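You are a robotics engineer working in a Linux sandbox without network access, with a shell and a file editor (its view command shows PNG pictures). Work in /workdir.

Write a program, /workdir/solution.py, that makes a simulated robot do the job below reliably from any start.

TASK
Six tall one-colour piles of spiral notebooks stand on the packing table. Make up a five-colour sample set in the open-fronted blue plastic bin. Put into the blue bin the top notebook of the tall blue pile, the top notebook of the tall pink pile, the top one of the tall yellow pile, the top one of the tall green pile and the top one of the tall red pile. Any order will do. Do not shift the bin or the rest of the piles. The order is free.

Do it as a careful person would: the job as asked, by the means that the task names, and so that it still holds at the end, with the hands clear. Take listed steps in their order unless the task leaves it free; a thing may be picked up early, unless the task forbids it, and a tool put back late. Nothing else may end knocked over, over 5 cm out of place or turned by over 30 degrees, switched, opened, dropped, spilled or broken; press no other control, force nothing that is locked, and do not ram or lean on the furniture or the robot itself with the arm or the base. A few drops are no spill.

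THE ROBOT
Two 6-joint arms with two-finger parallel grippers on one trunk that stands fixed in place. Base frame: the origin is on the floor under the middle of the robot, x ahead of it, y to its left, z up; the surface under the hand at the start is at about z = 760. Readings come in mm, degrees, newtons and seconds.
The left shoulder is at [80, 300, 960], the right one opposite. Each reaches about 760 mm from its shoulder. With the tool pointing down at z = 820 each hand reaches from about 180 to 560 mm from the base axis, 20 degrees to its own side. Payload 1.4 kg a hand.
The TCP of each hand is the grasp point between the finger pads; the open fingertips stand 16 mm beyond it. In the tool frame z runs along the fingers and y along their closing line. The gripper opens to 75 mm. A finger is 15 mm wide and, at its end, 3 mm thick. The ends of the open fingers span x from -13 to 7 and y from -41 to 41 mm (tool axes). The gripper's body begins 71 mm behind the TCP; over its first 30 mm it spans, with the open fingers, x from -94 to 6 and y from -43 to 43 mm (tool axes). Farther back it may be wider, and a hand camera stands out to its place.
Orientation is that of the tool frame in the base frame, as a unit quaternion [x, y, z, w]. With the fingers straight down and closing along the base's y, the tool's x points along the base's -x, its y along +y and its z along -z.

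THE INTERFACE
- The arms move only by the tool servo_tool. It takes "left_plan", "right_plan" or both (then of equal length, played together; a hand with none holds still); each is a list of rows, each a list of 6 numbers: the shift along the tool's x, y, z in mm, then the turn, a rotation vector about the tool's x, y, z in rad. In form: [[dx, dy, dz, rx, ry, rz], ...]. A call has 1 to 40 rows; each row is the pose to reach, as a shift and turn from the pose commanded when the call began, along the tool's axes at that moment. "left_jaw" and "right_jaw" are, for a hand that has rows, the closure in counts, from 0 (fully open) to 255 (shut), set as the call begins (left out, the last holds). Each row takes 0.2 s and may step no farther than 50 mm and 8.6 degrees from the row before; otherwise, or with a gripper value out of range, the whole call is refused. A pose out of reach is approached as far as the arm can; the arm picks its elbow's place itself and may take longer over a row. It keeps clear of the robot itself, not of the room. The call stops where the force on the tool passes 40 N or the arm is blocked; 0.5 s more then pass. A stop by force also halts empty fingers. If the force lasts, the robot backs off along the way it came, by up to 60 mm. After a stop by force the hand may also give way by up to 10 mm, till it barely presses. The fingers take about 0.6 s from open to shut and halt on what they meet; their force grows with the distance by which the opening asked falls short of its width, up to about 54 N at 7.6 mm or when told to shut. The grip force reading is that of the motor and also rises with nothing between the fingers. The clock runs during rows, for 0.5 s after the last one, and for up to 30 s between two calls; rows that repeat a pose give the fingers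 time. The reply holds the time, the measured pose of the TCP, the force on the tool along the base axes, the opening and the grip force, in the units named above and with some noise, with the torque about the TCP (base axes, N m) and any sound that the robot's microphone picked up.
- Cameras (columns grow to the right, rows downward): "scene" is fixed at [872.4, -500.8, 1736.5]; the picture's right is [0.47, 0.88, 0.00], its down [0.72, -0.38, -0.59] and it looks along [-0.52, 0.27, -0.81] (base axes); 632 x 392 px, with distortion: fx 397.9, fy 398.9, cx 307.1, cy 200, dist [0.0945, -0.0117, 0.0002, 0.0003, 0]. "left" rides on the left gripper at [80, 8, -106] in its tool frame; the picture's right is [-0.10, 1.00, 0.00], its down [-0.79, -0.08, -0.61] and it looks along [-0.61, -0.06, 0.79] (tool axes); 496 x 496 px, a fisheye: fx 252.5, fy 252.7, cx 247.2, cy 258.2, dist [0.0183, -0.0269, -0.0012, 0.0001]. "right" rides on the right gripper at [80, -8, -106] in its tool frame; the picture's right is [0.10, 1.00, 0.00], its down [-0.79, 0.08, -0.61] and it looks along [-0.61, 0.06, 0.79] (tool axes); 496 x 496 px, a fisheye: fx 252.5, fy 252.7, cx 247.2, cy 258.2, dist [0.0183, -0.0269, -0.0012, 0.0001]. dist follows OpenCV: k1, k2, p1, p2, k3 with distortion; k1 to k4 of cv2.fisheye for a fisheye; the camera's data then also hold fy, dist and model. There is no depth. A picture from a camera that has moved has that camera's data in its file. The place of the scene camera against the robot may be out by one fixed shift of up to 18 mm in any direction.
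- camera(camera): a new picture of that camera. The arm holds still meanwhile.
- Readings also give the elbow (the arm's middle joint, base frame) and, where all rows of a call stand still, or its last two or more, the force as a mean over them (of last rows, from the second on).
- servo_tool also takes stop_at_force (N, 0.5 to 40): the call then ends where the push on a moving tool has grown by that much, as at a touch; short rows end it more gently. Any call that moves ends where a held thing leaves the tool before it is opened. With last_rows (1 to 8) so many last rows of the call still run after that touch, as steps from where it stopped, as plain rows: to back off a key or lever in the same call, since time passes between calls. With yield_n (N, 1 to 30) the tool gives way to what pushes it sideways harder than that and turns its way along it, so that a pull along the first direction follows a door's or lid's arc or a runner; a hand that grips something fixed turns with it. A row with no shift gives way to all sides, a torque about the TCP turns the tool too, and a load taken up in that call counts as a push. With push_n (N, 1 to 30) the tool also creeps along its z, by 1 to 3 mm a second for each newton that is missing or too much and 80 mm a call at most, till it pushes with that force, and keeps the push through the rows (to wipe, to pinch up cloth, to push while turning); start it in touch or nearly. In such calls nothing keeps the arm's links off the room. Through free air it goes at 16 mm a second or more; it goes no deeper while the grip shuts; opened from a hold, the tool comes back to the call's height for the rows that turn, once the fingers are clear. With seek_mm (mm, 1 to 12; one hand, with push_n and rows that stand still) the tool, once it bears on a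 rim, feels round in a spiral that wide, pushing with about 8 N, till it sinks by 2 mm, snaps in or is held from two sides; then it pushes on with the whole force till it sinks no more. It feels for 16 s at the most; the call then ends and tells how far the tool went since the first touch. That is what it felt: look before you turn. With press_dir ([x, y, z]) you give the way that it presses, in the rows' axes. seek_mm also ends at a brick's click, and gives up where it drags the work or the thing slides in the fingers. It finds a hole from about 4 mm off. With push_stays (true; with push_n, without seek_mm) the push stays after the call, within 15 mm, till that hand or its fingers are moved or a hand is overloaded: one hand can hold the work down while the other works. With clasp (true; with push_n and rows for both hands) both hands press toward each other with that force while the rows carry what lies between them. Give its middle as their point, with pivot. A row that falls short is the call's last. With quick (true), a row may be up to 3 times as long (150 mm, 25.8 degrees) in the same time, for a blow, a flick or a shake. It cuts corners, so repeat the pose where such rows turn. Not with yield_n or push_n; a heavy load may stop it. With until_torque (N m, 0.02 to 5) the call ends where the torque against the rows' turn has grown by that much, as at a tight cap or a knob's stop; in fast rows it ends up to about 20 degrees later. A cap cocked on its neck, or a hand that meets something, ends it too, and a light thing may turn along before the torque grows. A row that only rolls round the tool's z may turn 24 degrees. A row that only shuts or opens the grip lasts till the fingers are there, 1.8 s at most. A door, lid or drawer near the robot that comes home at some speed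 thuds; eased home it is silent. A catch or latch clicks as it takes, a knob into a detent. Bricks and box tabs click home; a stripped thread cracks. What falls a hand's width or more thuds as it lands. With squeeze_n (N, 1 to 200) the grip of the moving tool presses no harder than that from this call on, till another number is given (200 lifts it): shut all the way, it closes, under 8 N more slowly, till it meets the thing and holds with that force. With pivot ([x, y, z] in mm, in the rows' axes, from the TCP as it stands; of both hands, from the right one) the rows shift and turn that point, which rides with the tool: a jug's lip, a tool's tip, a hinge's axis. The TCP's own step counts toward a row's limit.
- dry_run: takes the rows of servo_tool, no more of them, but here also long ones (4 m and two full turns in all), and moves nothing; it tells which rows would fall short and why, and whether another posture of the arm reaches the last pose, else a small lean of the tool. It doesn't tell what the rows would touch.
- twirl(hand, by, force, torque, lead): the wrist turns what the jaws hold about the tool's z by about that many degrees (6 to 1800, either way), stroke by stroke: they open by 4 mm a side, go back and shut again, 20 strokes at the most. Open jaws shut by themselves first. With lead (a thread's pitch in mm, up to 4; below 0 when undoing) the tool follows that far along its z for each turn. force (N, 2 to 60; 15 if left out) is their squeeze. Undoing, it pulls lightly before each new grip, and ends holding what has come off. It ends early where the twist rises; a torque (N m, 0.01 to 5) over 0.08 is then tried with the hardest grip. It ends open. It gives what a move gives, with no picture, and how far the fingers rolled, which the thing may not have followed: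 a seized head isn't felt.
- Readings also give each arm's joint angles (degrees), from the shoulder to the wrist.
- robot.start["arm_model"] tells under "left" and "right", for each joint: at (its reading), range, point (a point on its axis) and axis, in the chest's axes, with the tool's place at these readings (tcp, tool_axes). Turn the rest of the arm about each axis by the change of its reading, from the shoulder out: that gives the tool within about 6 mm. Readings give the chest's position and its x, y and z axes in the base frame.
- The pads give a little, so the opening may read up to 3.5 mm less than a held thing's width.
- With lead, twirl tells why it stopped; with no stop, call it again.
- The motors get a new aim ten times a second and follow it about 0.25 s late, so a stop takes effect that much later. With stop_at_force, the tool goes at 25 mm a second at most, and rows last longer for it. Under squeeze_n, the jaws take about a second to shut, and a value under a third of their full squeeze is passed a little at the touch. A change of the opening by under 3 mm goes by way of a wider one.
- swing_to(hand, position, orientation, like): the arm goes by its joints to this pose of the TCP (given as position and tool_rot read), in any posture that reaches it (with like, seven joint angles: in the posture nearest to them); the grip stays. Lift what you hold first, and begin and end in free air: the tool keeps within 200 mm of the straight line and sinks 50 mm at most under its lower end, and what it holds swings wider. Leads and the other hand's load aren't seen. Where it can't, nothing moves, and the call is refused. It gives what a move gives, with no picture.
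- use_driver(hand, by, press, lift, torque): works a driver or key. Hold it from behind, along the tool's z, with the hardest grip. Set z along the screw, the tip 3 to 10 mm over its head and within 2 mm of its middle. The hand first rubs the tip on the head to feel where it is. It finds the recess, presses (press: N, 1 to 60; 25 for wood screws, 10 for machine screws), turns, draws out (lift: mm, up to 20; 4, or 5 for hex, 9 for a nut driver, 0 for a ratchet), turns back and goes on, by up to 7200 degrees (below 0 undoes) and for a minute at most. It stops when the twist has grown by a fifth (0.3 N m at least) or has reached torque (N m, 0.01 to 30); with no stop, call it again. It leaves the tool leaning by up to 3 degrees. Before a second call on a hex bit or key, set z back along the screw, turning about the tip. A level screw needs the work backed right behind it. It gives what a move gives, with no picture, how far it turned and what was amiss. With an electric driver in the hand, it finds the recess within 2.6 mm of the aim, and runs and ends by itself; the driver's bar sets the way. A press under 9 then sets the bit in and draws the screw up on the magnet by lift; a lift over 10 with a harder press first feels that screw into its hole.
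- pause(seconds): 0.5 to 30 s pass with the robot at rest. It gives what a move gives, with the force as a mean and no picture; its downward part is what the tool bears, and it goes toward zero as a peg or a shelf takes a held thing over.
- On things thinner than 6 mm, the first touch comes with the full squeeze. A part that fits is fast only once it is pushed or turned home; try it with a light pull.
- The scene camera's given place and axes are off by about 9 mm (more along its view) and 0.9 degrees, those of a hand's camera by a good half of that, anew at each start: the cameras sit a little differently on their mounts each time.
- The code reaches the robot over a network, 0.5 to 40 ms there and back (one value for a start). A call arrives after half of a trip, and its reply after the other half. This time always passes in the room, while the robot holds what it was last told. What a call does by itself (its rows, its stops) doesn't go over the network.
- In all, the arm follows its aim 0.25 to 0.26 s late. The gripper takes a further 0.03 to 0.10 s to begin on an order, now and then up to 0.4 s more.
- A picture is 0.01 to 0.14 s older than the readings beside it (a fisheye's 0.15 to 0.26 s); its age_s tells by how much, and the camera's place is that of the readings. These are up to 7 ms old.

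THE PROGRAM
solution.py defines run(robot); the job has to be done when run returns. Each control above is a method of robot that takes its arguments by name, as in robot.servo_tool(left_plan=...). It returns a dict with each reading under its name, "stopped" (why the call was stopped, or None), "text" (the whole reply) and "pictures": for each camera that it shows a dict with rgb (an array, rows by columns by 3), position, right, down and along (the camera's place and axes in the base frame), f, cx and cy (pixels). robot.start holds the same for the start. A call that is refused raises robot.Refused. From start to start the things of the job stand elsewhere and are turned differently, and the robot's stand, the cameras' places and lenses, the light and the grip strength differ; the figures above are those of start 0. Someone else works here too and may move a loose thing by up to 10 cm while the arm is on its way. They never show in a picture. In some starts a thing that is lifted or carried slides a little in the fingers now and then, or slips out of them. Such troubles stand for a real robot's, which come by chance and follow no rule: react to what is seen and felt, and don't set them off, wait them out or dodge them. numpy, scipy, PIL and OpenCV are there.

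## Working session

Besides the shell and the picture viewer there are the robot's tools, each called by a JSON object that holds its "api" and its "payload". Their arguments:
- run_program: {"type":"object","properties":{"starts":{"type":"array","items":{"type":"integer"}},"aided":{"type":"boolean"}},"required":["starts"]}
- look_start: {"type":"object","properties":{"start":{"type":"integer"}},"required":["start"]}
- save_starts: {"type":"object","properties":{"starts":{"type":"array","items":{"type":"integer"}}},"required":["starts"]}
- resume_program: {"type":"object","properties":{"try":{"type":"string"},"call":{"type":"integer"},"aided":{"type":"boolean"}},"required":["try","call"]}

Start 0 reads:
t: 0.0
left_position: [397.1, 299.3, 884.9]
left_tool_rot: [0.002, 1.0, -0.004, 0.0]
left_ft_force: [-0.1, 0.3, 0.4]
left_torque: [0.0, 0.01, -0.02]
left_finger_gap: 75.0
left_grip_force: 0.1
left_joint angles: [0.0, 26.8, 0.0, 93.2, 60.1, 89.6, -0.3]
left_elbow: [198.9, 299.9, 1196.0]
right_position: [157.5, -538.4, 884.0]
right_tool_rot: [0.0, 1.0, 0.002, -0.009]
right_ft_force: [-0.4, -0.5, 0.3]
right_torque: [-0.07, 0.0, -0.01]
right_finger_gap: 75.0
right_grip_force: 0.0
right_joint angles: [-58.9, 6.1, 0.0, 120.8, 53.8, 90.7, -59.0]
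right_elbow: [84.9, -341.1, 1223.1]
chest position: [0.0, 0.0, 960.0]
chest axes: [[1.0, 0.0, 0.0], [0.0, 1.0, 0.0], [0.0, 0.0, 1.0]]
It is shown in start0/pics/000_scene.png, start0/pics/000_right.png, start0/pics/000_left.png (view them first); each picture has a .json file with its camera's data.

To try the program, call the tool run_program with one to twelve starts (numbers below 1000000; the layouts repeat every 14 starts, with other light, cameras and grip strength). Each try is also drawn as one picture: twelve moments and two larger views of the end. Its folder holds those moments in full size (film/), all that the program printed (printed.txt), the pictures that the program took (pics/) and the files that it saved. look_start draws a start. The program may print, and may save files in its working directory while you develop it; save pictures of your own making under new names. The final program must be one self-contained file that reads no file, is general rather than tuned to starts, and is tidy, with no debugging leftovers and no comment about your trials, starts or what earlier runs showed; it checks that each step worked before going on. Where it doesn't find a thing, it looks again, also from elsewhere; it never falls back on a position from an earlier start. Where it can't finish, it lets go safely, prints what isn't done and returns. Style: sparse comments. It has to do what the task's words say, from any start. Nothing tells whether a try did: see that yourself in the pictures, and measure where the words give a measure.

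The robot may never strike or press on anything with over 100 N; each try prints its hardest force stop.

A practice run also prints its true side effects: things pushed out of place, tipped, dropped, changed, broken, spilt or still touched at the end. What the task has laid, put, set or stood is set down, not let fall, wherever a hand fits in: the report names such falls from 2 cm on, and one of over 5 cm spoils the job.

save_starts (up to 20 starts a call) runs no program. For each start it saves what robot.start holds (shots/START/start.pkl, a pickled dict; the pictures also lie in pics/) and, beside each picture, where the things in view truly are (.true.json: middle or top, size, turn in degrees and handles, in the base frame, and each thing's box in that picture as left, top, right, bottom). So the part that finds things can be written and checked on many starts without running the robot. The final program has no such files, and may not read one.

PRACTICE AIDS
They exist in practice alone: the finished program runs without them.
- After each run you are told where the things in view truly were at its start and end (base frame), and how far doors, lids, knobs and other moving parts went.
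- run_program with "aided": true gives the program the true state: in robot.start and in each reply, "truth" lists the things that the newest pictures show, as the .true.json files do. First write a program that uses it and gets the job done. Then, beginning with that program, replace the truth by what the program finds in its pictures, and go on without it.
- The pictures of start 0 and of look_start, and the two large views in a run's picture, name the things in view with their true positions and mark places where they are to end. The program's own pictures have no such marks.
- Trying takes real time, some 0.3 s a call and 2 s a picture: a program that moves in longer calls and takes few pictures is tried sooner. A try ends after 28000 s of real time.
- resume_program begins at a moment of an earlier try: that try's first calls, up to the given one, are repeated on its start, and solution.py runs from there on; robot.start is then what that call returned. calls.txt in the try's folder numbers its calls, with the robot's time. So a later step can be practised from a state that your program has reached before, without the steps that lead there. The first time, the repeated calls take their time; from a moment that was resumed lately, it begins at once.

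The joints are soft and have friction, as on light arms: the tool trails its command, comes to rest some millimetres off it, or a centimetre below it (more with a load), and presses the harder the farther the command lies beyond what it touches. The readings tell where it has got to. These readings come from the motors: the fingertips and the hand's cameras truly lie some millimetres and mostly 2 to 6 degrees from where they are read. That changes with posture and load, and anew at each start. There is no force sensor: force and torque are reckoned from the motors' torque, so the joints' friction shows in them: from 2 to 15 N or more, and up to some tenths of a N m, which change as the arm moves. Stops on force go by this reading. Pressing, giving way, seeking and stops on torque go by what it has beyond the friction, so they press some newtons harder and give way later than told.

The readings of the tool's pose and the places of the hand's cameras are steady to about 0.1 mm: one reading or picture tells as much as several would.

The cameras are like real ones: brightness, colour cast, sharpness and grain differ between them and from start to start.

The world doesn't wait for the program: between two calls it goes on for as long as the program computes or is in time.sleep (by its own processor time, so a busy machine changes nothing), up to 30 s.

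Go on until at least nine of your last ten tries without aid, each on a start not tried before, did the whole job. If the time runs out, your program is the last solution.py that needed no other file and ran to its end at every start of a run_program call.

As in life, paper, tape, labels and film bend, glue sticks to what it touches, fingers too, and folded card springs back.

```bash
cd /workdir; ls -laR . | head -50; cat start0/pics/*.json; nproc; free -g; python3 -c "import cv2, scipy, numpy; print(cv2.__version__, scipy.__version__, numpy.__version__)"; pip list 2>/dev/null | head -80
```

```text
.:
total 16
drwxr-xr-x  4 agent agent 4096 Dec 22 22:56 .
drwxr-xr-x 22 root  root  4096 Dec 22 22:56 ..
drwxr-xr-x  2 agent agent 4096 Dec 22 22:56 pics
drwxr-xr-x  3 agent agent 4096 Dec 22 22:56 start0

./pics:
total 8
drwxr-xr-x 2 agent agent 4096 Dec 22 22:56 .
drwxr-xr-x 4 agent agent 4096 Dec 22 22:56 ..

./start0:
total 12
drwxr-xr-x 3 agent agent 4096 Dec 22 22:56 .
drwxr-xr-x 4 agent agent 4096 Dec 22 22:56 ..
drwxr-xr-x 2 agent agent 4096 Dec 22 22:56 pics

./start0/pics:
total 1156
drwxr-xr-x 2 agent agent   4096 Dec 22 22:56 .
drwxr-xr-x 3 agent agent   4096 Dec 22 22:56 ..
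-rw-r--r-- 1 agent agent    273 Jan  1  1970 000_left.json
-rw-r--r-- 1 agent agent 369400 Jan  1  1970 000_left.png
-rw-r--r-- 1 agent agent    272 Jan  1  1970 000_right.json
-rw-r--r-- 1 agent agent 388796 Jan  1  1970 000_right.png
-rw-r--r-- 1 agent agent    273 Jan  1  1970 000_scene.json
-rw-r--r-- 1 agent agent 397798 Jan  1  1970 000_scene.png
{"position": [316.6, 307.6, 991.4], "right": [0.1012, 0.9948, -0.0064], "down": [0.7879, -0.0762, 0.6111], "along": [0.6074, -0.067, -0.7915], "f": 252.5, "cx": 247.2, "cy": 258.2, "fy": 252.7, "dist": [0.0183, -0.0269, -0.0012, 0.0001], "model": "fisheye", "age_s": 0.245}{"position": [80.4, -547.5, 991.9], "right": [-0.0986, 0.9952, 0.0049], "down": [0.7978, 0.0761, 0.5981], "along": [0.5948, 0.0628, -0.8014], "f": 252.5, "cx": 247.2, "cy": 258.2, "fy": 252.7, "dist": [0.0183, -0.0269, -0.0012, 0.0001], "model": "fisheye", "age_s": 0.193}{"position": [872.4, -500.8, 1736.5], "right": [0.4666, 0.8844, 0.0], "down": [0.7159, -0.3777, -0.5873], "along": [-0.5194, 0.274, -0.8094], "f": 397.9, "cx": 307.1, "cy": 200.0, "fy": 398.9, "dist": [0.0945, -0.0117, 0.0002, 0.0003, 0], "model": "radial", "age_s": 0.115}2
               total        used        free      shared  buff/cache   available
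Mem:               3           0           3           0           0           3
Swap:              0           0           0
4.12.0 1.16.1 2.3.5
```

View /workdir/start0/pics/000_scene.png

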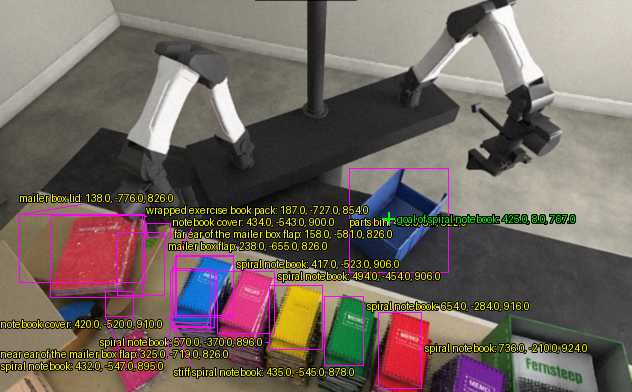

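View /workdir/start0/pics/000_left.png

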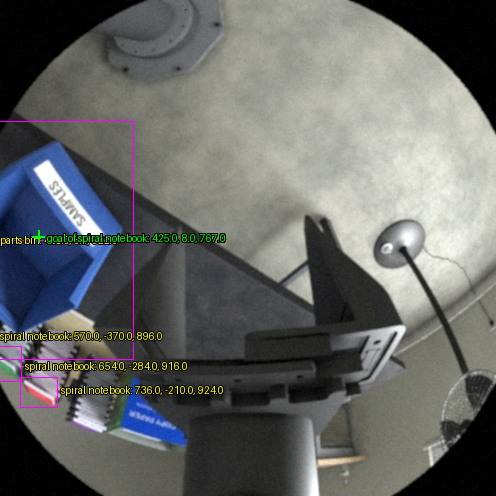

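View /workdir/start0/pics/000_right.png

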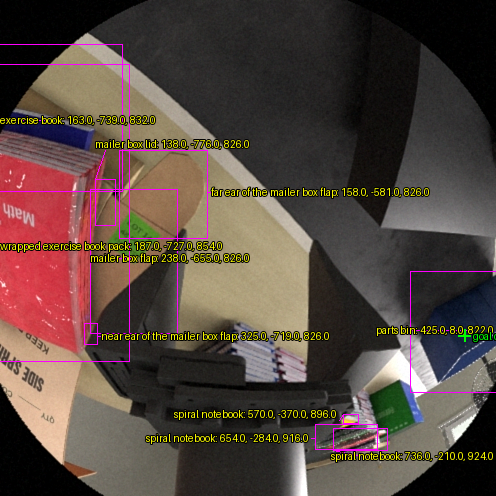

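{"api": "save_starts", "payload": {"starts": [0,1,2,3,4,5,6,7,8,9,10,11,12,13]}}

```text
shots/0: start.pkl, pics/000_scene.true.json, pics/000_right.true.json, pics/000_left.true.json
shots/1: start.pkl, pics/000_scene.true.json, pics/000_right.true.json, pics/000_left.true.json
shots/2: start.pkl, pics/000_scene.true.json, pics/000_right.true.json, pics/000_left.true.json
shots/3: start.pkl, pics/000_scene.true.json, pics/000_right.true.json, pics/000_left.true.json
start 4: the simulator could not run this start; take another
shots/5: start.pkl, pics/000_scene.true.json, pics/000_right.true.json, pics/000_left.true.json
shots/6: start.pkl, pics/000_scene.true.json, pics/000_right.true.json, pics/000_left.true.json
shots/7: start.pkl, pics/000_scene.true.json, pics/000_right.true.json, pics/000_left.true.json
shots/8: start.pkl, pics/000_scene.true.json, pics/000_right.true.json, pics/000_left.true.json
shots/9: start.pkl, pics/000_scene.true.json, pics/000_right.true.json, pics/000_left.true.json
shots/10: start.pkl, pics/000_scene.true.json, pics/000_right.true.json, pics/000_left.true.json
start 11: the simulator could not run this start; take another
shots/12: start.pkl, pics/000_scene.true.json, pics/000_right.true.json, pics/000_left.true.json
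shots/13: start.pkl, pics/000_scene.true.json, pics/000_right.true.json, pics/000_left.true.json
```

```bash
cd /workdir; ls shots/0 shots/0/pics; cat shots/0/pics/000_scene.true.json; echo; python3 -c "
import pickle
s=pickle.load(open('shots/0/start.pkl','rb'))
for k,v in s.items():
    if k=='pictures':
        for c,p in v.items():
            print(c,{a:(b.shape if a=='rgb' else b) for a,b in p.items()})
    else: print(k,repr(v))
"
```

```text
shots/0:
pics
start.pkl

shots/0/pics:
000_left.json
000_left.png
000_left.true.json
000_right.json
000_right.png
000_right.true.json
000_scene.json
000_scene.png
000_scene.true.json
{"time_s": 0.0, "things": [{"name": "spiral notebook", "centre": [417.0, -523.0, 906.0], "size": [82.0, 125.0, 12.0], "yaw": 45.0, "tilt": 1, "foot_top_z": [899.0, 913.0], "box": [175, 256, 233, 317]}, {"name": "parts bin", "centre": [425.0, 8.0, 822.0], "size": [150.0, 235.0, 125.0], "yaw": -159.0, "tilt": 0, "foot_top_z": [760.0, 885.0], "handles": [[385.0, 115.0, 825.0]], "box": [349, 168, 448, 272]}, {"name": "spiral notebook", "centre": [494.0, -454.0, 906.0], "size": [82.0, 125.0, 12.0], "yaw": 45.0, "tilt": 1, "foot_top_z": [899.0, 913.0], "box": [217, 271, 274, 333]}, {"name": "spiral notebook", "centre": [570.0, -370.0, 896.0], "size": [82.0, 125.0, 12.0], "yaw": 45.0, "tilt": 2, "foot_top_z": [889.0, 903.0], "box": [269, 285, 322, 349]}, {"name": "spiral notebook", "centre": [736.0, -210.0, 924.0], "size": [82.0, 125.0, 12.0], "yaw": 45.0, "tilt": 1, "foot_top_z": [917.0, 931.0], "box": [378, 312, 421, 388]}, {"name": "spiral notebook", "centre": [654.0, -284.0, 916.0], "size": [82.0, 125.0, 12.0], "yaw": 45.0, "tilt": 4, "foot_top_z": [907.0, 925.0], "box": [324, 296, 363, 365]}, {"name": "far ear of the mailer box flap", "centre": [158.0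, -581.0, 826.0], "handles": [[137.0, -564.0, 826.0]], "moves": "turns", "axis": [-0.64, -0.77, 0.0], "pivot": [155.0, -625.0, 826.0], "now": 0.0, "shut_open": [95.0, 0.0], "box": [146, 223, 170, 237]}, {"name": "mailer box flap", "centre": [238.0, -655.0, 826.0], "handles": [[257.0, -632.0, 826.0]], "moves": "turns", "axis": [-0.77, 0.64, 0.0], "pivot": [219.0, -678.0, 826.0], "now": 0.1, "shut_open": [100.0, 0.0], "box": [117, 232, 164, 295]}, {"name": "wrapped exercise book pack", "centre": [187.0, -727.0, 854.0], "size": [152.0, 202.0, 35.0], "yaw": -113.0, "tilt": 0, "foot_top_z": [837.0, 872.0], "box": [50, 215, 142, 297]}, {"name": "exercise book", "centre": [163.0, -739.0, 832.0], "size": [152.0, 202.0, 9.0], "yaw": -115.0, "tilt": 0, "foot_top_z": [828.0, 837.0]}, {"name": "notebook cover", "centre": [420.0, -520.0, 910.0], "handles": [[446.0, -495.0, 909.0]], "moves": "turns", "axis": [0.71, -0.71, 0.01], "pivot": [392.0, -548.0, 907.0], "now": -0.0, "shut_open": [0.0, 185.0], "box": [176, 255, 233, 315]}, {"name": "near ear of the mailer box flap", "centre": [325.0, -719.0, 826.0], "handles": [[347.0, -737.0, 826.0]], "moves": "turns", "axis": [0.64, 0.77, 0.0], "pivot": [283.0, -731.0, 826.0], "now": 0.0, "shut_open": [95.0, 0.0], "box": [105, 291, 133, 316]}, {"name": "mailer box lid", "centre": [138.0, -776.0, 826.0], "handles": [[219.0, -678.0, 828.0]], "moves": "turns", "axis": [0.77, -0.64, 0.0], "pivot": [57.0, -874.0, 826.0], "now": -0.0, "shut_open": [0.0, 170.0], "box": [19, 214, 144, 282]}, {"name": "spiral notebook", "centre": [432.0, -547.0, 895.0], "size": [82.0, 125.0, 12.0], "yaw": 55.0, "tilt": 2, "foot_top_z": [888.0, 903.0], "box": [170, 270, 214, 327]}, {"name": "stiff spiral notebook", "centre": [435.0, -545.0, 878.0], "size": [82.0, 125.0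, 12.0], "yaw": 55.0, "tilt": 2, "foot_top_z": [870.0, 886.0], "box": [174, 322, 210, 331]}, {"name": "notebook cover", "centre": [434.0, -543.0, 900.0], "handles": [[455.0, -513.0, 901.0]], "moves": "turns", "axis": [0.82, -0.57, 0.0], "pivot": [412.0, -575.0, 894.0], "now": -0.0, "shut_open": [0.0, 185.0], "box": [172, 268, 210, 326]}]}
stopped None
text 't: 0.0\nleft_position: [397.1, 299.3, 884.9]\nleft_tool_rot: [0.002, 1.0, -0.004, 0.0]\nleft_ft_force: [-0.1, 0.3, 0.4]\nleft_torque: [0.0, 0.01, -0.02]\nleft_finger_gap: 75.0\nleft_grip_force: 0.1\nleft_joint angles: [0.0, 26.8, 0.0, 93.2, 60.1, 89.6, -0.3]\nleft_elbow: [198.9, 299.9, 1196.0]\nright_position: [157.5, -538.4, 884.0]\nright_tool_rot: [0.0, 1.0, 0.002, -0.009]\nright_ft_force: [-0.4, -0.5, 0.3]\nright_torque: [-0.07, 0.0, -0.01]\nright_finger_gap: 75.0\nright_grip_force: 0.0\nright_joint angles: [-58.9, 6.1, 0.0, 120.8, 53.8, 90.7, -59.0]\nright_elbow: [84.9, -341.1, 1223.1]\nchest position: [0.0, 0.0, 960.0]\nchest axes: [[1.0, 0.0, 0.0], [0.0, 1.0, 0.0], [0.0, 0.0, 1.0]]'
t 0.0
left_position [397.1, 299.3, 884.9]
left_tool_rot [0.002, 1.0, -0.004, 0.0]
left_ft_force [-0.1, 0.3, 0.4]
left_torque [0.0, 0.01, -0.02]
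left_finger_gap 75.0
left_grip_force 0.1
left_joint angles [0.0, 26.8, 0.0, 93.2, 60.1, 89.6, -0.3]
left_elbow [198.9, 299.9, 1196.0]
right_position [157.5, -538.4, 884.0]
right_tool_rot [0.0, 1.0, 0.002, -0.009]
right_ft_force [-0.4, -0.5, 0.3]
right_torque [-0.07, 0.0, -0.01]
right_finger_gap 75.0
right_grip_force 0.0
right_joint angles [-58.9, 6.1, 0.0, 120.8, 53.8, 90.7, -59.0]
right_elbow [84.9, -341.1, 1223.1]
chest position [0.0, 0.0, 960.0]
chest axes [[1.0, 0.0, 0.0], [0.0, 1.0, 0.0], [0.0, 0.0, 1.0]]
scene {'position': array([ 872.4, -500.8, 1736.5]), 'right': array([0.4666, 0.8844, 0.    ]), 'down': array([ 0.7159, -0.3777, -0.5873]), 'along': array([-0.5194,  0.274 , -0.8094]), 'f': 397.9, 'cx': 307.1, 'cy': 200.0, 'fy': 398.9, 'dist': array([ 0.0945, -0.0117,  0.0002,  0.0003,  0.    ]), 'model': 'radial', 'age_s': 0.115, 'rgb': (392, 632, 3)}
right {'position': array([  80.4, -547.5,  991.9]), 'right': array([-0.0986,  0.9952,  0.0049]), 'down': array([0.7978, 0.0761, 0.5981]), 'along': array([ 0.5948,  0.0628, -0.8014]), 'f': 252.5, 'cx': 247.2, 'cy': 258.2, 'fy': 252.7, 'dist': array([ 0.0183, -0.0269, -0.0012,  0.0001]), 'model': 'fisheye', 'age_s': 0.193, 'rgb': (496, 496, 3)}
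left {'position': array([316.6, 307.6, 991.4]), 'right': array([ 0.1012,  0.9948, -0.0064]), 'down': array([ 0.7879, -0.0762,  0.6111]), 'along': array([ 0.6074, -0.067 , -0.7915]), 'f': 252.5, 'cx': 247.2, 'cy': 258.2, 'fy': 252.7, 'dist': array([ 0.0183, -0.0269, -0.0012,  0.0001]), 'model': 'fisheye', 'age_s': 0.245, 'rgb': (496, 496, 3)}
arm_model {'left': {'at': [-0.03, 26.77, 0.0, 93.2, 60.06, 89.62, -0.27], 'range': [[-148.0, 173.0], [-88.0, 118.0], [0.0, 0.0], [2.0, 175.0], [-88.0, 88.0], [2.0, 178.0], [-118.0, 118.0]], 'point': [[60.0, 300.0, -40.9], [80.0, 300.0, 0.0], [80.0, 300.0, 0.0], [198.9, 300.0, 235.7], [441.1, 300.2, 165.3], [480.6, 300.2, 91.3], [441.0, 299.9, 56.0]], 'axis': [[0.0, 0.0, -1.0], [-0.0005, 1.0, 0.0], [0.0, 0.0, 0.0], [-0.0005, 1.0, 0.0], [-0.0005, 1.0, 0.0], [1.0, 0.0005, -0.0007], [0.0006, 0.0066, 1.0]], 'slides': [False, False, False, False, False, False, False], 'tcp': [397.0, 299.3, -75.0], 'tool_axes': [[-1.0, 0.0043, 0.0006], [0.0043, 1.0, -0.0066], [-0.0006, -0.0066, -1.0]]}, 'right': {'at': [-58.91, 6.09, 0.0, 120.79, 53.76, 90.74, -58.96], 'range': [[-148.0, 173.0], [-88.0, 118.0], [0.0, 0.0], [2.0, 175.0], [-88.0, 88.0], [2.0, 178.0], [-118.0, 118.0]], 'point': [[60.0, -300.0, -40.9], [70.3, -317.1, 0.0], [70.3, -317.1, 0.0], [84.8, -341.1, 262.5], [204.6, -539.8, 163.5], [224.5, -572.9, 89.0], [203.5, -539.0, 54.2]], 'axis': [[0.0, 0.0, 1.0], [0.8564, 0.5163, 0.0], [0.0, 0.0, 0.0], [0.8564, 0.5163, 0.0], [0.8564, 0.5163, 0.0], [-0.5163, 0.8563, 0.0111], [-0.0168, 0.0028, -0.9999]], 'slides': [False, False, False, False, False, False, False], 'tcp': [157.4, -538.6, -76.1], 'tool_axes': [[-0.9999, -0.0009, 0.0168], [-0.0008, 1.0, 0.0028], [-0.0168, 0.0028, -0.9999]]}}
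```

```bash
cd /workdir; mkdir -p tmp; python3 -c "
import pickle, numpy as np, cv2
ims=[]
for i in [0,1,2,3,5,6,7,8,9,10,12,13]:
    s=pickle.load(open(f'shots/{i}/start.pkl','rb'))
    im=s['pictures']['scene']['rgb'][:,:,::-1].copy()
    print(i,im.shape,s['pictures']['scene']['position'],s['pictures']['scene']['f'], s['left_position'], s['right_position'], s['chest position'])
    cv2.putText(im,str(i),(10,30),0,1,(0,0,255),2)
    ims.append(cv2.resize(im,(632,392)))
cv2.imwrite('tmp/m1.png',np.vstack([np.hstack(ims[0:2]),np.hstack(ims[2:4]),np.hstack(ims[4:6])]))
cv2.imwrite('tmp/m2.png',np.vstack([np.hstack(ims[6:8]),np.hstack(ims[8:10]),np.hstack(ims[10:12])]))
"
```

```text
0 (392, 632, 3) [ 872.4 -500.8 1736.5] 397.9 [397.1, 299.3, 884.9] [157.5, -538.4, 884.0] [0.0, 0.0, 960.0]
1 (392, 632, 3) [ 813.1  368.1 1683.1] 343.3 [398.0, 300.8, 885.5] [395.8, -302.4, 884.2] [0.1, 0.2, 959.9]
2 (392, 632, 3) [ 907.7 -867.7 1533.8] 497.1 [398.1, 299.9, 885.2] [190.7, -625.6, 880.4] [-0.2, -0.1, 960.0]
3 (392, 632, 3) [ 946.8 -417.6 1530. ] 462.1 [397.5, 297.6, 886.9] [399.3, -300.0, 886.1] [0.0, 0.1, 959.7]
5 (392, 632, 3) [1193.5  170.9 1546.8] 436.8 [397.6, 302.8, 885.3] [397.2, -299.5, 884.5] [-0.1, 0.2, 960.2]
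6 (392, 632, 3) [ 441.1 -472.3 1667.9] 520.3 [396.6, 300.9, 885.1] [397.5, -300.0, 885.4] [0.0, 0.0, 960.0]
7 (392, 632, 3) [ 496.7  675.1 1634.4] 369.2 [399.2, 299.5, 885.9] [399.9, -300.5, 885.8] [-0.1, 0.1, 960.1]
8 (392, 632, 3) [ 832.5 -582.7 1438.8] 494.4 [398.2, 301.1, 886.8] [394.3, -300.3, 885.2] [0.0, 0.1, 959.9]
9 (392, 632, 3) [ 241.9 -481.7 1640.8] 365.6 [397.2, 300.3, 885.3] [396.9, -303.0, 884.5] [0.0, -0.0, 959.8]
10 (392, 632, 3) [1137.  -200.9 1511.8] 455.4 [397.6, 301.3, 884.8] [159.1, -538.4, 883.5] [0.0, -0.1, 960.1]
12 (392, 632, 3) [1057.2  299.2 1503.2] 362.8 [397.1, 300.4, 885.0] [496.3, -303.4, 873.8] [0.1, 0.0, 959.9]
13 (392, 632, 3) [ -30.  -663.6 1817.8] 520.3 [395.7, 297.4, 886.4] [189.5, -627.0, 881.0] [0.0, 0.0, 959.9]
```

View /workdir/tmp/m1.png

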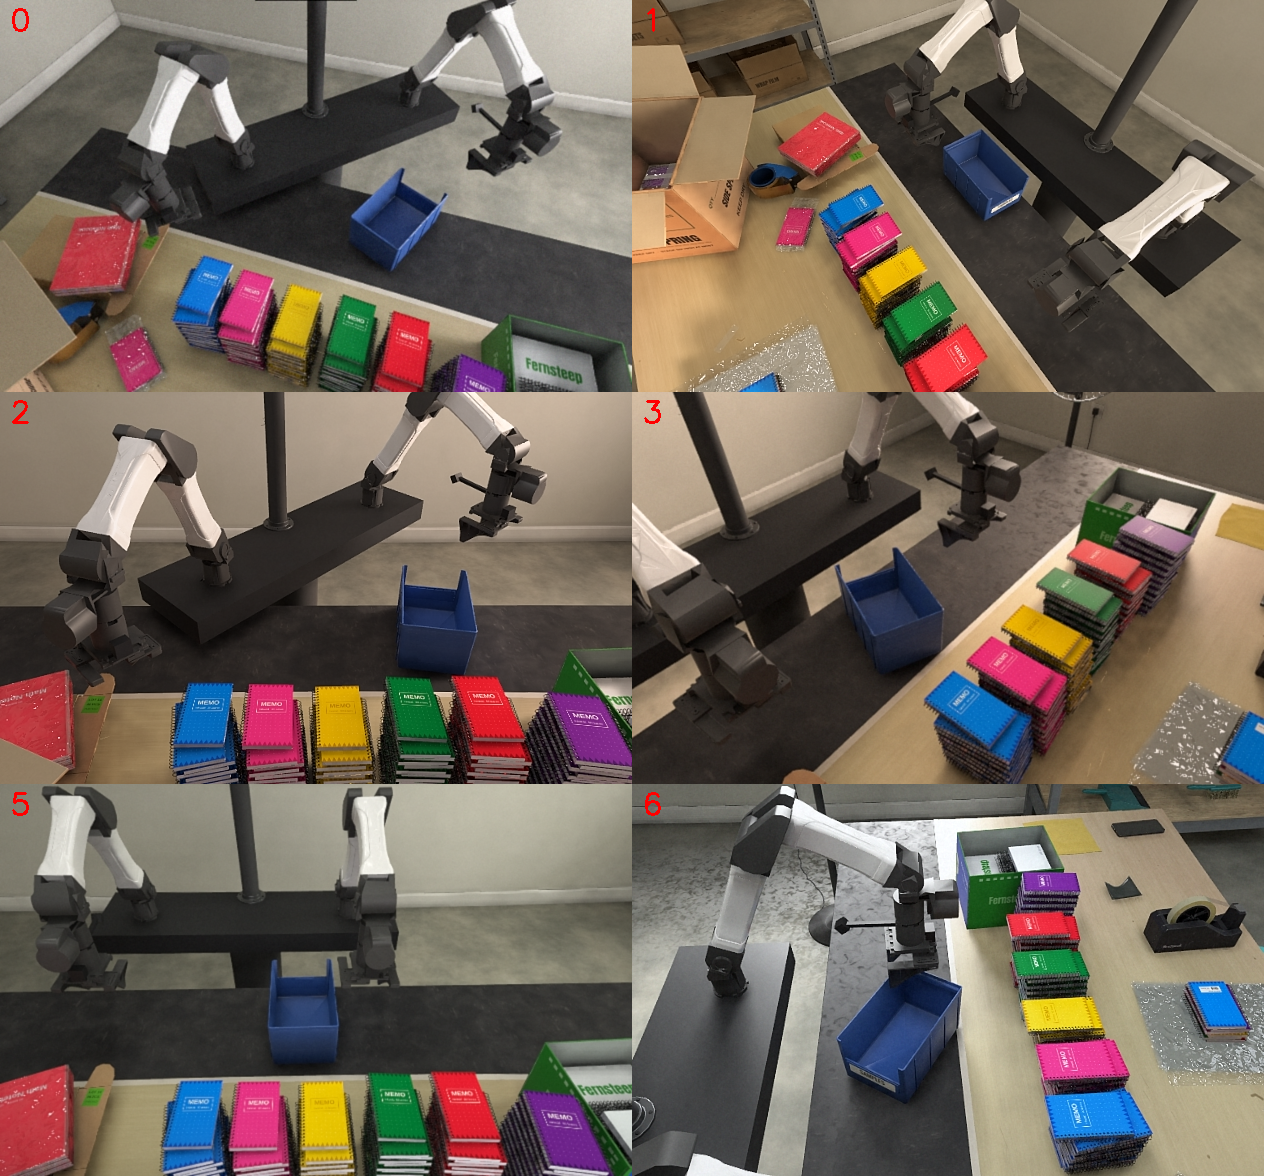

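View /workdir/tmp/m2.png

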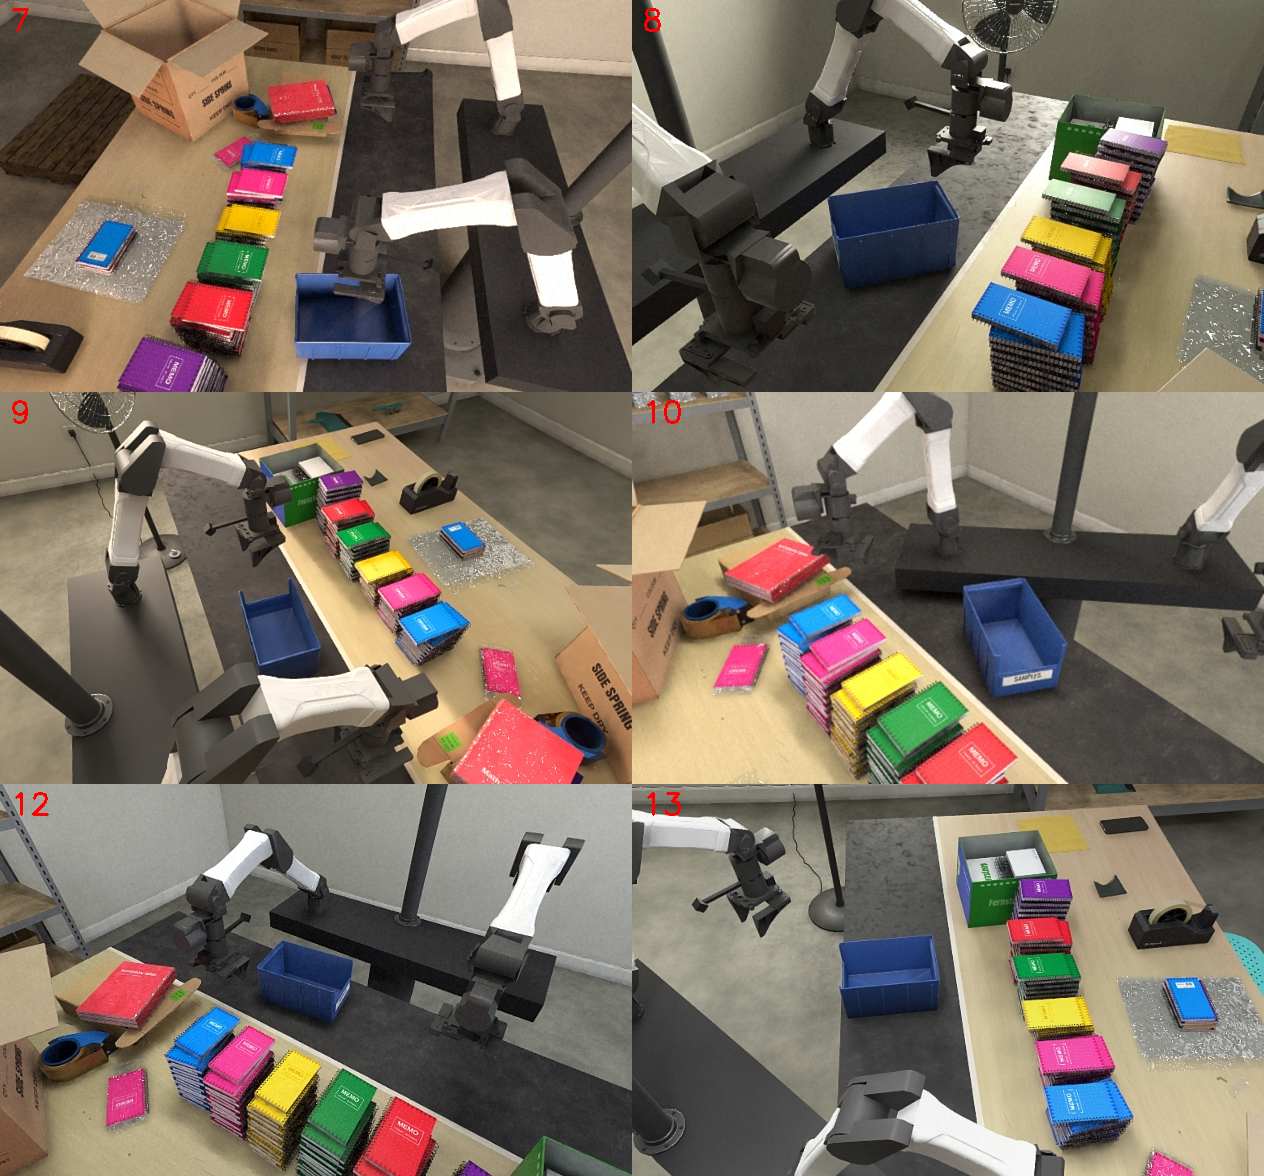

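```bash
cd /workdir; python3 -c "
import json
for i in [0,1,2,3,5,6,7,8,9,10,12,13]:
    print('---',i)
    seen=set()
    for c in ['scene','left','right']:
        for t in json.load(open(f'shots/{i}/pics/000_{c}.true.json'))['things']:
            k=(t['name'],tuple(t['centre']))
            if k in seen or 'mailer' in t['name']: continue
            seen.add(k)
            print(c[0],t['name'],t['centre'],t.get('size',''),t.get('yaw',''),t.get('tilt',''),t.get('foot_top_z',''),t.get('handles',''),t.get('pivot',''))
"
```

```text
--- 0
s spiral notebook [417.0, -523.0, 906.0] [82.0, 125.0, 12.0] 45.0 1 [899.0, 913.0]  
s parts bin [425.0, 8.0, 822.0] [150.0, 235.0, 125.0] -159.0 0 [760.0, 885.0] [[385.0, 115.0, 825.0]] 
s spiral notebook [494.0, -454.0, 906.0] [82.0, 125.0, 12.0] 45.0 1 [899.0, 913.0]  
s spiral notebook [570.0, -370.0, 896.0] [82.0, 125.0, 12.0] 45.0 2 [889.0, 903.0]  
s spiral notebook [736.0, -210.0, 924.0] [82.0, 125.0, 12.0] 45.0 1 [917.0, 931.0]  
s spiral notebook [654.0, -284.0, 916.0] [82.0, 125.0, 12.0] 45.0 4 [907.0, 925.0]  
s wrapped exercise book pack [187.0, -727.0, 854.0] [152.0, 202.0, 35.0] -113.0 0 [837.0, 872.0]  
s exercise book [163.0, -739.0, 832.0] [152.0, 202.0, 9.0] -115.0 0 [828.0, 837.0]  
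s notebook cover [420.0, -520.0, 910.0]     [[446.0, -495.0, 909.0]] [392.0, -548.0, 907.0]
s spiral notebook [432.0, -547.0, 895.0] [82.0, 125.0, 12.0] 55.0 2 [888.0, 903.0]  
s stiff spiral notebook [435.0, -545.0, 878.0] [82.0, 125.0, 12.0] 55.0 2 [870.0, 886.0]  
s notebook cover [434.0, -543.0, 900.0]     [[455.0, -513.0, 901.0]] [412.0, -575.0, 894.0]
--- 1
s spiral notebook [715.0, -175.0, 906.0] [82.0, 125.0, 12.0] 90.0 1 [899.0, 913.0]  
s parts bin [321.0, -118.0, 822.0] [150.0, 235.0, 125.0] 180.0 0 [760.0, 885.0] [[322.0, -4.0, 825.0]] 
s spiral notebook [720.0, -72.0, 906.0] [82.0, 125.0, 12.0] 90.0 1 [899.0, 913.0]  
s spiral notebook [715.0, 42.0, 896.0] [82.0, 125.0, 12.0] 90.0 2 [889.0, 903.0]  
s spiral notebook [719.0, 272.0, 924.0] [82.0, 125.0, 12.0] 90.0 1 [917.0, 931.0]  
s spiral notebook [714.0, 162.0, 916.0] [82.0, 125.0, 12.0] 90.0 4 [907.0, 925.0]  
s notebook cover [719.0, 276.0, 928.0]     [[719.0, 312.0, 927.0]] [719.0, 237.0, 925.0]
s notebook cover [714.0, 167.0, 919.0]     [[714.0, 203.0, 917.0]] [714.0, 127.0, 918.0]
s notebook cover [715.0, -170.0, 910.0]     [[715.0, -134.0, 909.0]] [715.0, -210.0, 907.0]
s stiff spiral notebook [744.0, 286.0, 870.0] [82.0, 125.0, 12.0] -92.0 2 [862.0, 877.0]  
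s stiff spiral notebook [743.0, 270.0, 896.0] [82.0, 125.0, 12.0] 88.0 2 [888.0, 903.0]  
s spiral notebook [744.0, 286.0, 905.0] [82.0, 125.0, 12.0] -94.0 2 [897.0, 913.0]  
s notebook cover [744.0, 281.0, 909.0]     [[741.0, 245.0, 908.0]] [746.0, 321.0, 906.0]
s spiral notebook [743.0, 269.0, 913.0] [82.0, 125.0, 12.0] 86.0 2 [906.0, 921.0]  
--- 2
s spiral notebook [417.0, -594.0, 906.0] [82.0, 125.0, 12.0] 45.0 1 [899.0, 913.0]  
s parts bin [492.0, -18.0, 822.0] [150.0, 235.0, 125.0] -145.0 0 [760.0, 885.0] [[426.0, 75.0, 825.0]] 
s spiral notebook [494.0, -525.0, 906.0] [82.0, 125.0, 12.0] 45.0 1 [899.0, 913.0]  
s spiral notebook [570.0, -441.0, 896.0] [82.0, 125.0, 12.0] 45.0 2 [889.0, 903.0]  
s spiral notebook [736.0, -281.0, 924.0] [82.0, 125.0, 12.0] 45.0 1 [917.0, 931.0]  
s spiral notebook [654.0, -355.0, 916.0] [82.0, 125.0, 12.0] 45.0 4 [907.0, 925.0]  
s wrapped exercise book pack [187.0, -798.0, 854.0] [152.0, 202.0, 35.0] -113.0 0 [837.0, 872.0]  
s exercise book [163.0, -810.0, 832.0] [152.0, 202.0, 9.0] -115.0 0 [828.0, 837.0]  
s notebook cover [420.0, -591.0, 910.0]     [[446.0, -565.0, 909.0]] [392.0, -619.0, 907.0]
s spiral notebook [432.0, -618.0, 895.0] [82.0, 125.0, 12.0] 55.0 2 [888.0, 903.0]  
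s stiff spiral notebook [435.0, -616.0, 878.0] [82.0, 125.0, 12.0] 55.0 2 [870.0, 886.0]  
--- 3
s spiral notebook [715.0, -75.0, 906.0] [82.0, 125.0, 12.0] 90.0 1 [899.0, 913.0]  
s parts bin [399.0, 61.0, 822.0] [150.0, 235.0, 125.0] -113.0 0 [760.0, 885.0] [[293.0, 105.0, 825.0]] 
s spiral notebook [720.0, 28.0, 906.0] [82.0, 125.0, 12.0] 90.0 1 [899.0, 913.0]  
s spiral notebook [715.0, 142.0, 896.0] [82.0, 125.0, 12.0] 90.0 2 [889.0, 903.0]  
s spiral notebook [719.0, 372.0, 924.0] [82.0, 125.0, 12.0] 90.0 1 [917.0, 931.0]  
s spiral notebook [714.0, 262.0, 916.0] [82.0, 125.0, 12.0] 90.0 4 [907.0, 925.0]  
s wrapped exercise book pack [696.0, -382.0, 854.0] [152.0, 202.0, 35.0] -68.0 0 [837.0, 872.0]  
s exercise book [688.0, -407.0, 832.0] [152.0, 202.0, 9.0] -70.0 0 [828.0, 837.0]  
s notebook cover [714.0, 267.0, 919.0]     [[714.0, 303.0, 917.0]] [714.0, 227.0, 918.0]
s notebook cover [719.0, 376.0, 928.0]     [[719.0, 412.0, 927.0]] [719.0, 337.0, 925.0]
s spiral notebook [732.0, 278.0, 896.0] [82.0, 125.0, 12.0] -90.0 1 [889.0, 903.0]  
s notebook cover [732.0, 273.0, 900.0]     [[732.0, 237.0, 901.0]] [732.0, 312.0, 895.0]
s stiff spiral notebook [733.0, 277.0, 878.0] [82.0, 125.0, 12.0] -88.0 1 [871.0, 886.0]  
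--- 5
s spiral notebook [765.0, -25.0, 906.0] [82.0, 125.0, 12.0] 90.0 1 [899.0, 913.0]  
s parts bin [434.0, 160.0, 822.0] [150.0, 235.0, 125.0] -89.0 0 [760.0, 885.0] [[320.0, 159.0, 825.0]] 
s spiral notebook [770.0, 78.0, 906.0] [82.0, 125.0, 12.0] 90.0 1 [899.0, 913.0]  
s spiral notebook [765.0, 192.0, 896.0] [82.0, 125.0, 12.0] 90.0 2 [889.0, 903.0]  
s spiral notebook [769.0, 422.0, 924.0] [82.0, 125.0, 12.0] 90.0 1 [917.0, 931.0]  
s spiral notebook [764.0, 312.0, 916.0] [82.0, 125.0, 12.0] 90.0 4 [907.0, 925.0]  
s exercise book [738.0, -357.0, 832.0] [152.0, 202.0, 9.0] -70.0 0 [828.0, 837.0]  
s wrapped exercise book pack [746.0, -332.0, 854.0] [152.0, 202.0, 35.0] -68.0 0 [837.0, 872.0]  
s notebook cover [764.0, 317.0, 919.0]     [[764.0, 353.0, 917.0]] [764.0, 277.0, 918.0]
s notebook cover [765.0, 196.0, 900.0]     [[765.0, 232.0, 901.0]] [765.0, 157.0, 895.0]
s notebook cover [782.0, 323.0, 900.0]     [[782.0, 287.0, 901.0]] [782.0, 362.0, 895.0]
s spiral notebook [782.0, 328.0, 896.0] [82.0, 125.0, 12.0] -90.0 1 [889.0, 903.0]  
--- 6
s spiral notebook [715.0, -75.0, 906.0] [82.0, 125.0, 12.0] 90.0 1 [899.0, 913.0]  
s parts bin [418.0, 184.0, 822.0] [150.0, 235.0, 125.0] -33.0 0 [760.0, 885.0] [[356.0, 88.0, 825.0]] 
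s spiral notebook [720.0, 28.0, 906.0] [82.0, 125.0, 12.0] 90.0 1 [899.0, 913.0]  
s spiral notebook [715.0, 142.0, 896.0] [82.0, 125.0, 12.0] 90.0 2 [889.0, 903.0]  
s spiral notebook [719.0, 372.0, 924.0] [82.0, 125.0, 12.0] 90.0 1 [917.0, 931.0]  
s spiral notebook [714.0, 262.0, 916.0] [82.0, 125.0, 12.0] 90.0 4 [907.0, 925.0]  
s wrapped exercise book pack [696.0, -382.0, 854.0] [152.0, 202.0, 35.0] -68.0 0 [837.0, 872.0]  
s exercise book [688.0, -407.0, 832.0] [152.0, 202.0, 9.0] -70.0 0 [828.0, 837.0]  
s notebook cover [714.0, 267.0, 919.0]     [[714.0, 303.0, 917.0]] [714.0, 227.0, 918.0]
s notebook cover [719.0, 376.0, 928.0]     [[719.0, 412.0, 927.0]] [719.0, 337.0, 925.0]
s spiral notebook [732.0, 278.0, 896.0] [82.0, 125.0, 12.0] -90.0 1 [889.0, 903.0]  
s stiff spiral notebook [733.0, 277.0, 878.0] [82.0, 125.0, 12.0] -88.0 1 [871.0, 886.0]  
s stiff spiral notebook [736.0, 277.0, 861.0] [82.0, 125.0, 12.0] -90.0 1 [854.0, 868.0]  
s stiff spiral notebook [735.0, 261.0, 887.0] [82.0, 125.0, 12.0] 91.0 1 [880.0, 895.0]  
--- 7
s spiral notebook [715.0, -25.0, 906.0] [82.0, 125.0, 12.0] 90.0 1 [899.0, 913.0]  
s parts bin [457.0, 362.0, 822.0] [150.0, 235.0, 125.0] 100.0 0 [760.0, 885.0] [[570.0, 382.0, 825.0]] 
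s spiral notebook [720.0, 78.0, 906.0] [82.0, 125.0, 12.0] 90.0 1 [899.0, 913.0]  
s spiral notebook [715.0, 192.0, 896.0] [82.0, 125.0, 12.0] 90.0 2 [889.0, 903.0]  
s spiral notebook [719.0, 422.0, 924.0] [82.0, 125.0, 12.0] 90.0 1 [917.0, 931.0]  
s spiral notebook [714.0, 312.0, 916.0] [82.0, 125.0, 12.0] 90.0 4 [907.0, 925.0]  
s exercise book [688.0, -357.0, 832.0] [152.0, 202.0, 9.0] -70.0 0 [828.0, 837.0]  
s wrapped exercise book pack [696.0, -332.0, 854.0] [152.0, 202.0, 35.0] -68.0 0 [837.0, 872.0]  
s notebook cover [714.0, 317.0, 919.0]     [[714.0, 353.0, 917.0]] [714.0, 277.0, 918.0]
s notebook cover [715.0, 196.0, 900.0]     [[715.0, 232.0, 901.0]] [715.0, 157.0, 895.0]
s notebook cover [732.0, 323.0, 900.0]     [[732.0, 287.0, 901.0]] [732.0, 362.0, 895.0]
s spiral notebook [732.0, 328.0, 896.0] [82.0, 125.0, 12.0] -90.0 1 [889.0, 903.0]  
--- 8
s spiral notebook [715.0, -75.0, 906.0] [82.0, 125.0, 12.0] 90.0 1 [899.0, 913.0]  
s parts bin [390.0, 99.0, 822.0] [150.0, 235.0, 125.0] -45.0 0 [760.0, 885.0] [[309.0, 18.0, 825.0]] 
s spiral notebook [720.0, 28.0, 906.0] [82.0, 125.0, 12.0] 90.0 1 [899.0, 913.0]  
s spiral notebook [715.0, 142.0, 896.0] [82.0, 125.0, 12.0] 90.0 2 [889.0, 903.0]  
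s spiral notebook [719.0, 372.0, 924.0] [82.0, 125.0, 12.0] 90.0 1 [917.0, 931.0]  
s spiral notebook [714.0, 262.0, 916.0] [82.0, 125.0, 12.0] 90.0 4 [907.0, 925.0]  
s wrapped exercise book pack [696.0, -382.0, 854.0] [152.0, 202.0, 35.0] -68.0 0 [837.0, 872.0]  
s exercise book [688.0, -407.0, 832.0] [152.0, 202.0, 9.0] -70.0 0 [828.0, 837.0]  
s notebook cover [714.0, 267.0, 919.0]     [[714.0, 303.0, 917.0]] [714.0, 227.0, 918.0]
s notebook cover [719.0, 376.0, 928.0]     [[719.0, 412.0, 927.0]] [719.0, 337.0, 925.0]
s spiral notebook [732.0, 278.0, 896.0] [82.0, 125.0, 12.0] -90.0 1 [889.0, 903.0]  
s notebook cover [732.0, 273.0, 900.0]     [[732.0, 237.0, 901.0]] [732.0, 312.0, 895.0]
s stiff spiral notebook [733.0, 277.0, 878.0] [82.0, 125.0, 12.0] -88.0 1 [871.0, 886.0]  
s stiff spiral notebook [736.0, 277.0, 861.0] [82.0, 125.0, 12.0] -90.0 1 [854.0, 868.0]  
--- 9
s spiral notebook [715.0, -125.0, 906.0] [82.0, 125.0, 12.0] 90.0 1 [899.0, 913.0]  
s parts bin [392.0, 56.0, 822.0] [150.0, 235.0, 125.0] 175.0 0 [760.0, 885.0] [[403.0, 170.0, 825.0]] 
s spiral notebook [720.0, -22.0, 906.0] [82.0, 125.0, 12.0] 90.0 1 [899.0, 913.0]  
s spiral notebook [715.0, 92.0, 896.0] [82.0, 125.0, 12.0] 90.0 2 [889.0, 903.0]  
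s spiral notebook [719.0, 322.0, 924.0] [82.0, 125.0, 12.0] 90.0 1 [917.0, 931.0]  
s spiral notebook [714.0, 212.0, 916.0] [82.0, 125.0, 12.0] 90.0 4 [907.0, 925.0]  
s notebook cover [719.0, 326.0, 928.0]     [[719.0, 362.0, 927.0]] [719.0, 287.0, 925.0]
s wrapped exercise book pack [696.0, -432.0, 854.0] [152.0, 202.0, 35.0] -68.0 0 [837.0, 872.0]  
s notebook cover [714.0, 217.0, 919.0]     [[714.0, 253.0, 917.0]] [714.0, 177.0, 918.0]
s exercise book [688.0, -457.0, 832.0] [152.0, 202.0, 9.0] -70.0 0 [828.0, 837.0]  
s spiral notebook [732.0, 228.0, 896.0] [82.0, 125.0, 12.0] -90.0 1 [889.0, 903.0]  
s stiff spiral notebook [733.0, 227.0, 878.0] [82.0, 125.0, 12.0] -88.0 1 [871.0, 886.0]  
s notebook cover [732.0, 223.0, 900.0]     [[732.0, 187.0, 901.0]] [732.0, 262.0, 895.0]
s stiff spiral notebook [743.0, 320.0, 896.0] [82.0, 125.0, 12.0] 88.0 2 [888.0, 903.0]  
--- 10
s spiral notebook [417.0, -523.0, 906.0] [82.0, 125.0, 12.0] 45.0 1 [899.0, 913.0]  
s parts bin [344.0, -140.0, 822.0] [150.0, 235.0, 125.0] 109.0 0 [760.0, 885.0] [[452.0, -102.0, 825.0]] 
s spiral notebook [494.0, -454.0, 906.0] [82.0, 125.0, 12.0] 45.0 1 [899.0, 913.0]  
s spiral notebook [570.0, -370.0, 896.0] [82.0, 125.0, 12.0] 45.0 2 [889.0, 903.0]  
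s spiral notebook [736.0, -210.0, 924.0] [82.0, 125.0, 12.0] 45.0 1 [917.0, 931.0]  
s spiral notebook [654.0, -284.0, 916.0] [82.0, 125.0, 12.0] 45.0 4 [907.0, 925.0]  
s wrapped exercise book pack [187.0, -727.0, 854.0] [152.0, 202.0, 35.0] -113.0 0 [837.0, 872.0]  
s exercise book [163.0, -739.0, 832.0] [152.0, 202.0, 9.0] -115.0 0 [828.0, 837.0]  
s notebook cover [420.0, -520.0, 910.0]     [[446.0, -495.0, 909.0]] [392.0, -548.0, 907.0]
s spiral notebook [432.0, -547.0, 895.0] [82.0, 125.0, 12.0] 55.0 2 [888.0, 903.0]  
s stiff spiral notebook [435.0, -545.0, 878.0] [82.0, 125.0, 12.0] 55.0 2 [870.0, 886.0]  
--- 12
s spiral notebook [715.0, -175.0, 906.0] [82.0, 125.0, 12.0] 90.0 1 [899.0, 913.0]  
s parts bin [374.0, -140.0, 822.0] [150.0, 235.0, 125.0] -173.0 0 [760.0, 885.0] [[360.0, -26.0, 825.0]] 
s spiral notebook [720.0, -72.0, 906.0] [82.0, 125.0, 12.0] 90.0 1 [899.0, 913.0]  
s spiral notebook [715.0, 42.0, 896.0] [82.0, 125.0, 12.0] 90.0 2 [889.0, 903.0]  
s spiral notebook [719.0, 272.0, 924.0] [82.0, 125.0, 12.0] 90.0 1 [917.0, 931.0]  
s spiral notebook [714.0, 162.0, 916.0] [82.0, 125.0, 12.0] 90.0 4 [907.0, 925.0]  
s notebook cover [715.0, -170.0, 910.0]     [[715.0, -134.0, 909.0]] [715.0, -210.0, 907.0]
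s wrapped exercise book pack [696.0, -482.0, 854.0] [152.0, 202.0, 35.0] -68.0 0 [837.0, 872.0]  
s spiral notebook [742.0, -181.0, 895.0] [82.0, 125.0, 12.0] 100.0 2 [888.0, 903.0]  
s stiff spiral notebook [743.0, -178.0, 878.0] [82.0, 125.0, 12.0] 100.0 2 [870.0, 886.0]  
s notebook cover [741.0, -177.0, 900.0]     [[734.0, -141.0, 901.0]] [748.0, -216.0, 894.0]
s stiff spiral notebook [745.0, -176.0, 861.0] [82.0, 125.0, 12.0] 100.0 2 [853.0, 868.0]  
s notebook cover [741.0, -168.0, 891.0]     [[749.0, -203.0, 890.0]] [733.0, -129.0, 888.0]
s exercise book [688.0, -507.0, 832.0] [152.0, 202.0, 9.0] -70.0 0 [828.0, 837.0]  
--- 13
s spiral notebook [488.0, -594.0, 906.0] [82.0, 125.0, 12.0] 45.0 1 [899.0, 913.0]  
s parts bin [530.0, -47.0, 822.0] [150.0, 235.0, 125.0] -133.0 0 [760.0, 885.0] [[447.0, 31.0, 825.0]] 
s spiral notebook [564.0, -525.0, 906.0] [82.0, 125.0, 12.0] 45.0 1 [899.0, 913.0]  
s spiral notebook [641.0, -441.0, 896.0] [82.0, 125.0, 12.0] 45.0 2 [889.0, 903.0]  
s spiral notebook [806.0, -281.0, 924.0] [82.0, 125.0, 12.0] 45.0 1 [917.0, 931.0]  
s spiral notebook [725.0, -355.0, 916.0] [82.0, 125.0, 12.0] 45.0 4 [907.0, 925.0]  
s wrapped exercise book pack [257.0, -798.0, 854.0] [152.0, 202.0, 35.0] -113.0 0 [837.0, 872.0]  
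s exercise book [234.0, -810.0, 832.0] [152.0, 202.0, 9.0] -115.0 0 [828.0, 837.0]  
s notebook cover [491.0, -591.0, 910.0]     [[516.0, -565.0, 909.0]] [463.0, -619.0, 907.0]
s spiral notebook [502.0, -618.0, 895.0] [82.0, 125.0, 12.0] 55.0 2 [888.0, 903.0]  
s stiff spiral notebook [505.0, -616.0, 878.0] [82.0, 125.0, 12.0] 55.0 2 [870.0, 886.0]  
s notebook cover [505.0, -614.0, 900.0]     [[525.0, -584.0, 901.0]] [483.0, -646.0, 894.0]
```

```bash
cd /workdir; python3 -c "
import pickle, numpy as np, cv2
def crop(i,c,x0,y0,w,h,k):
    s=pickle.load(open(f'shots/{i}/start.pkl','rb'))
    im=s['pictures'][c]['rgb'][y0:y0+h,x0:x0+w,::-1]
    im=(255*(im/255.)**0.7).astype(np.uint8)
    return cv2.resize(im,(int(w*k),int(h*k)),interpolation=cv2.INTER_CUBIC)
a=crop(8,'scene',260,20,150,160,3); b=crop(6,'scene',190,160,150,160,3); c=crop(8,'scene',330,190,150,160,3)
d=crop(10,'scene',305,160,150,160,3); e=crop(13,'scene',30,10,150,160,3); f=crop(2,'scene',370,140,150,160,3)
cv2.imwrite('tmp/a.png',np.vstack([np.hstack([a,b,c]),np.hstack([d,e,f])]))
"
```

```text
(no output)
```

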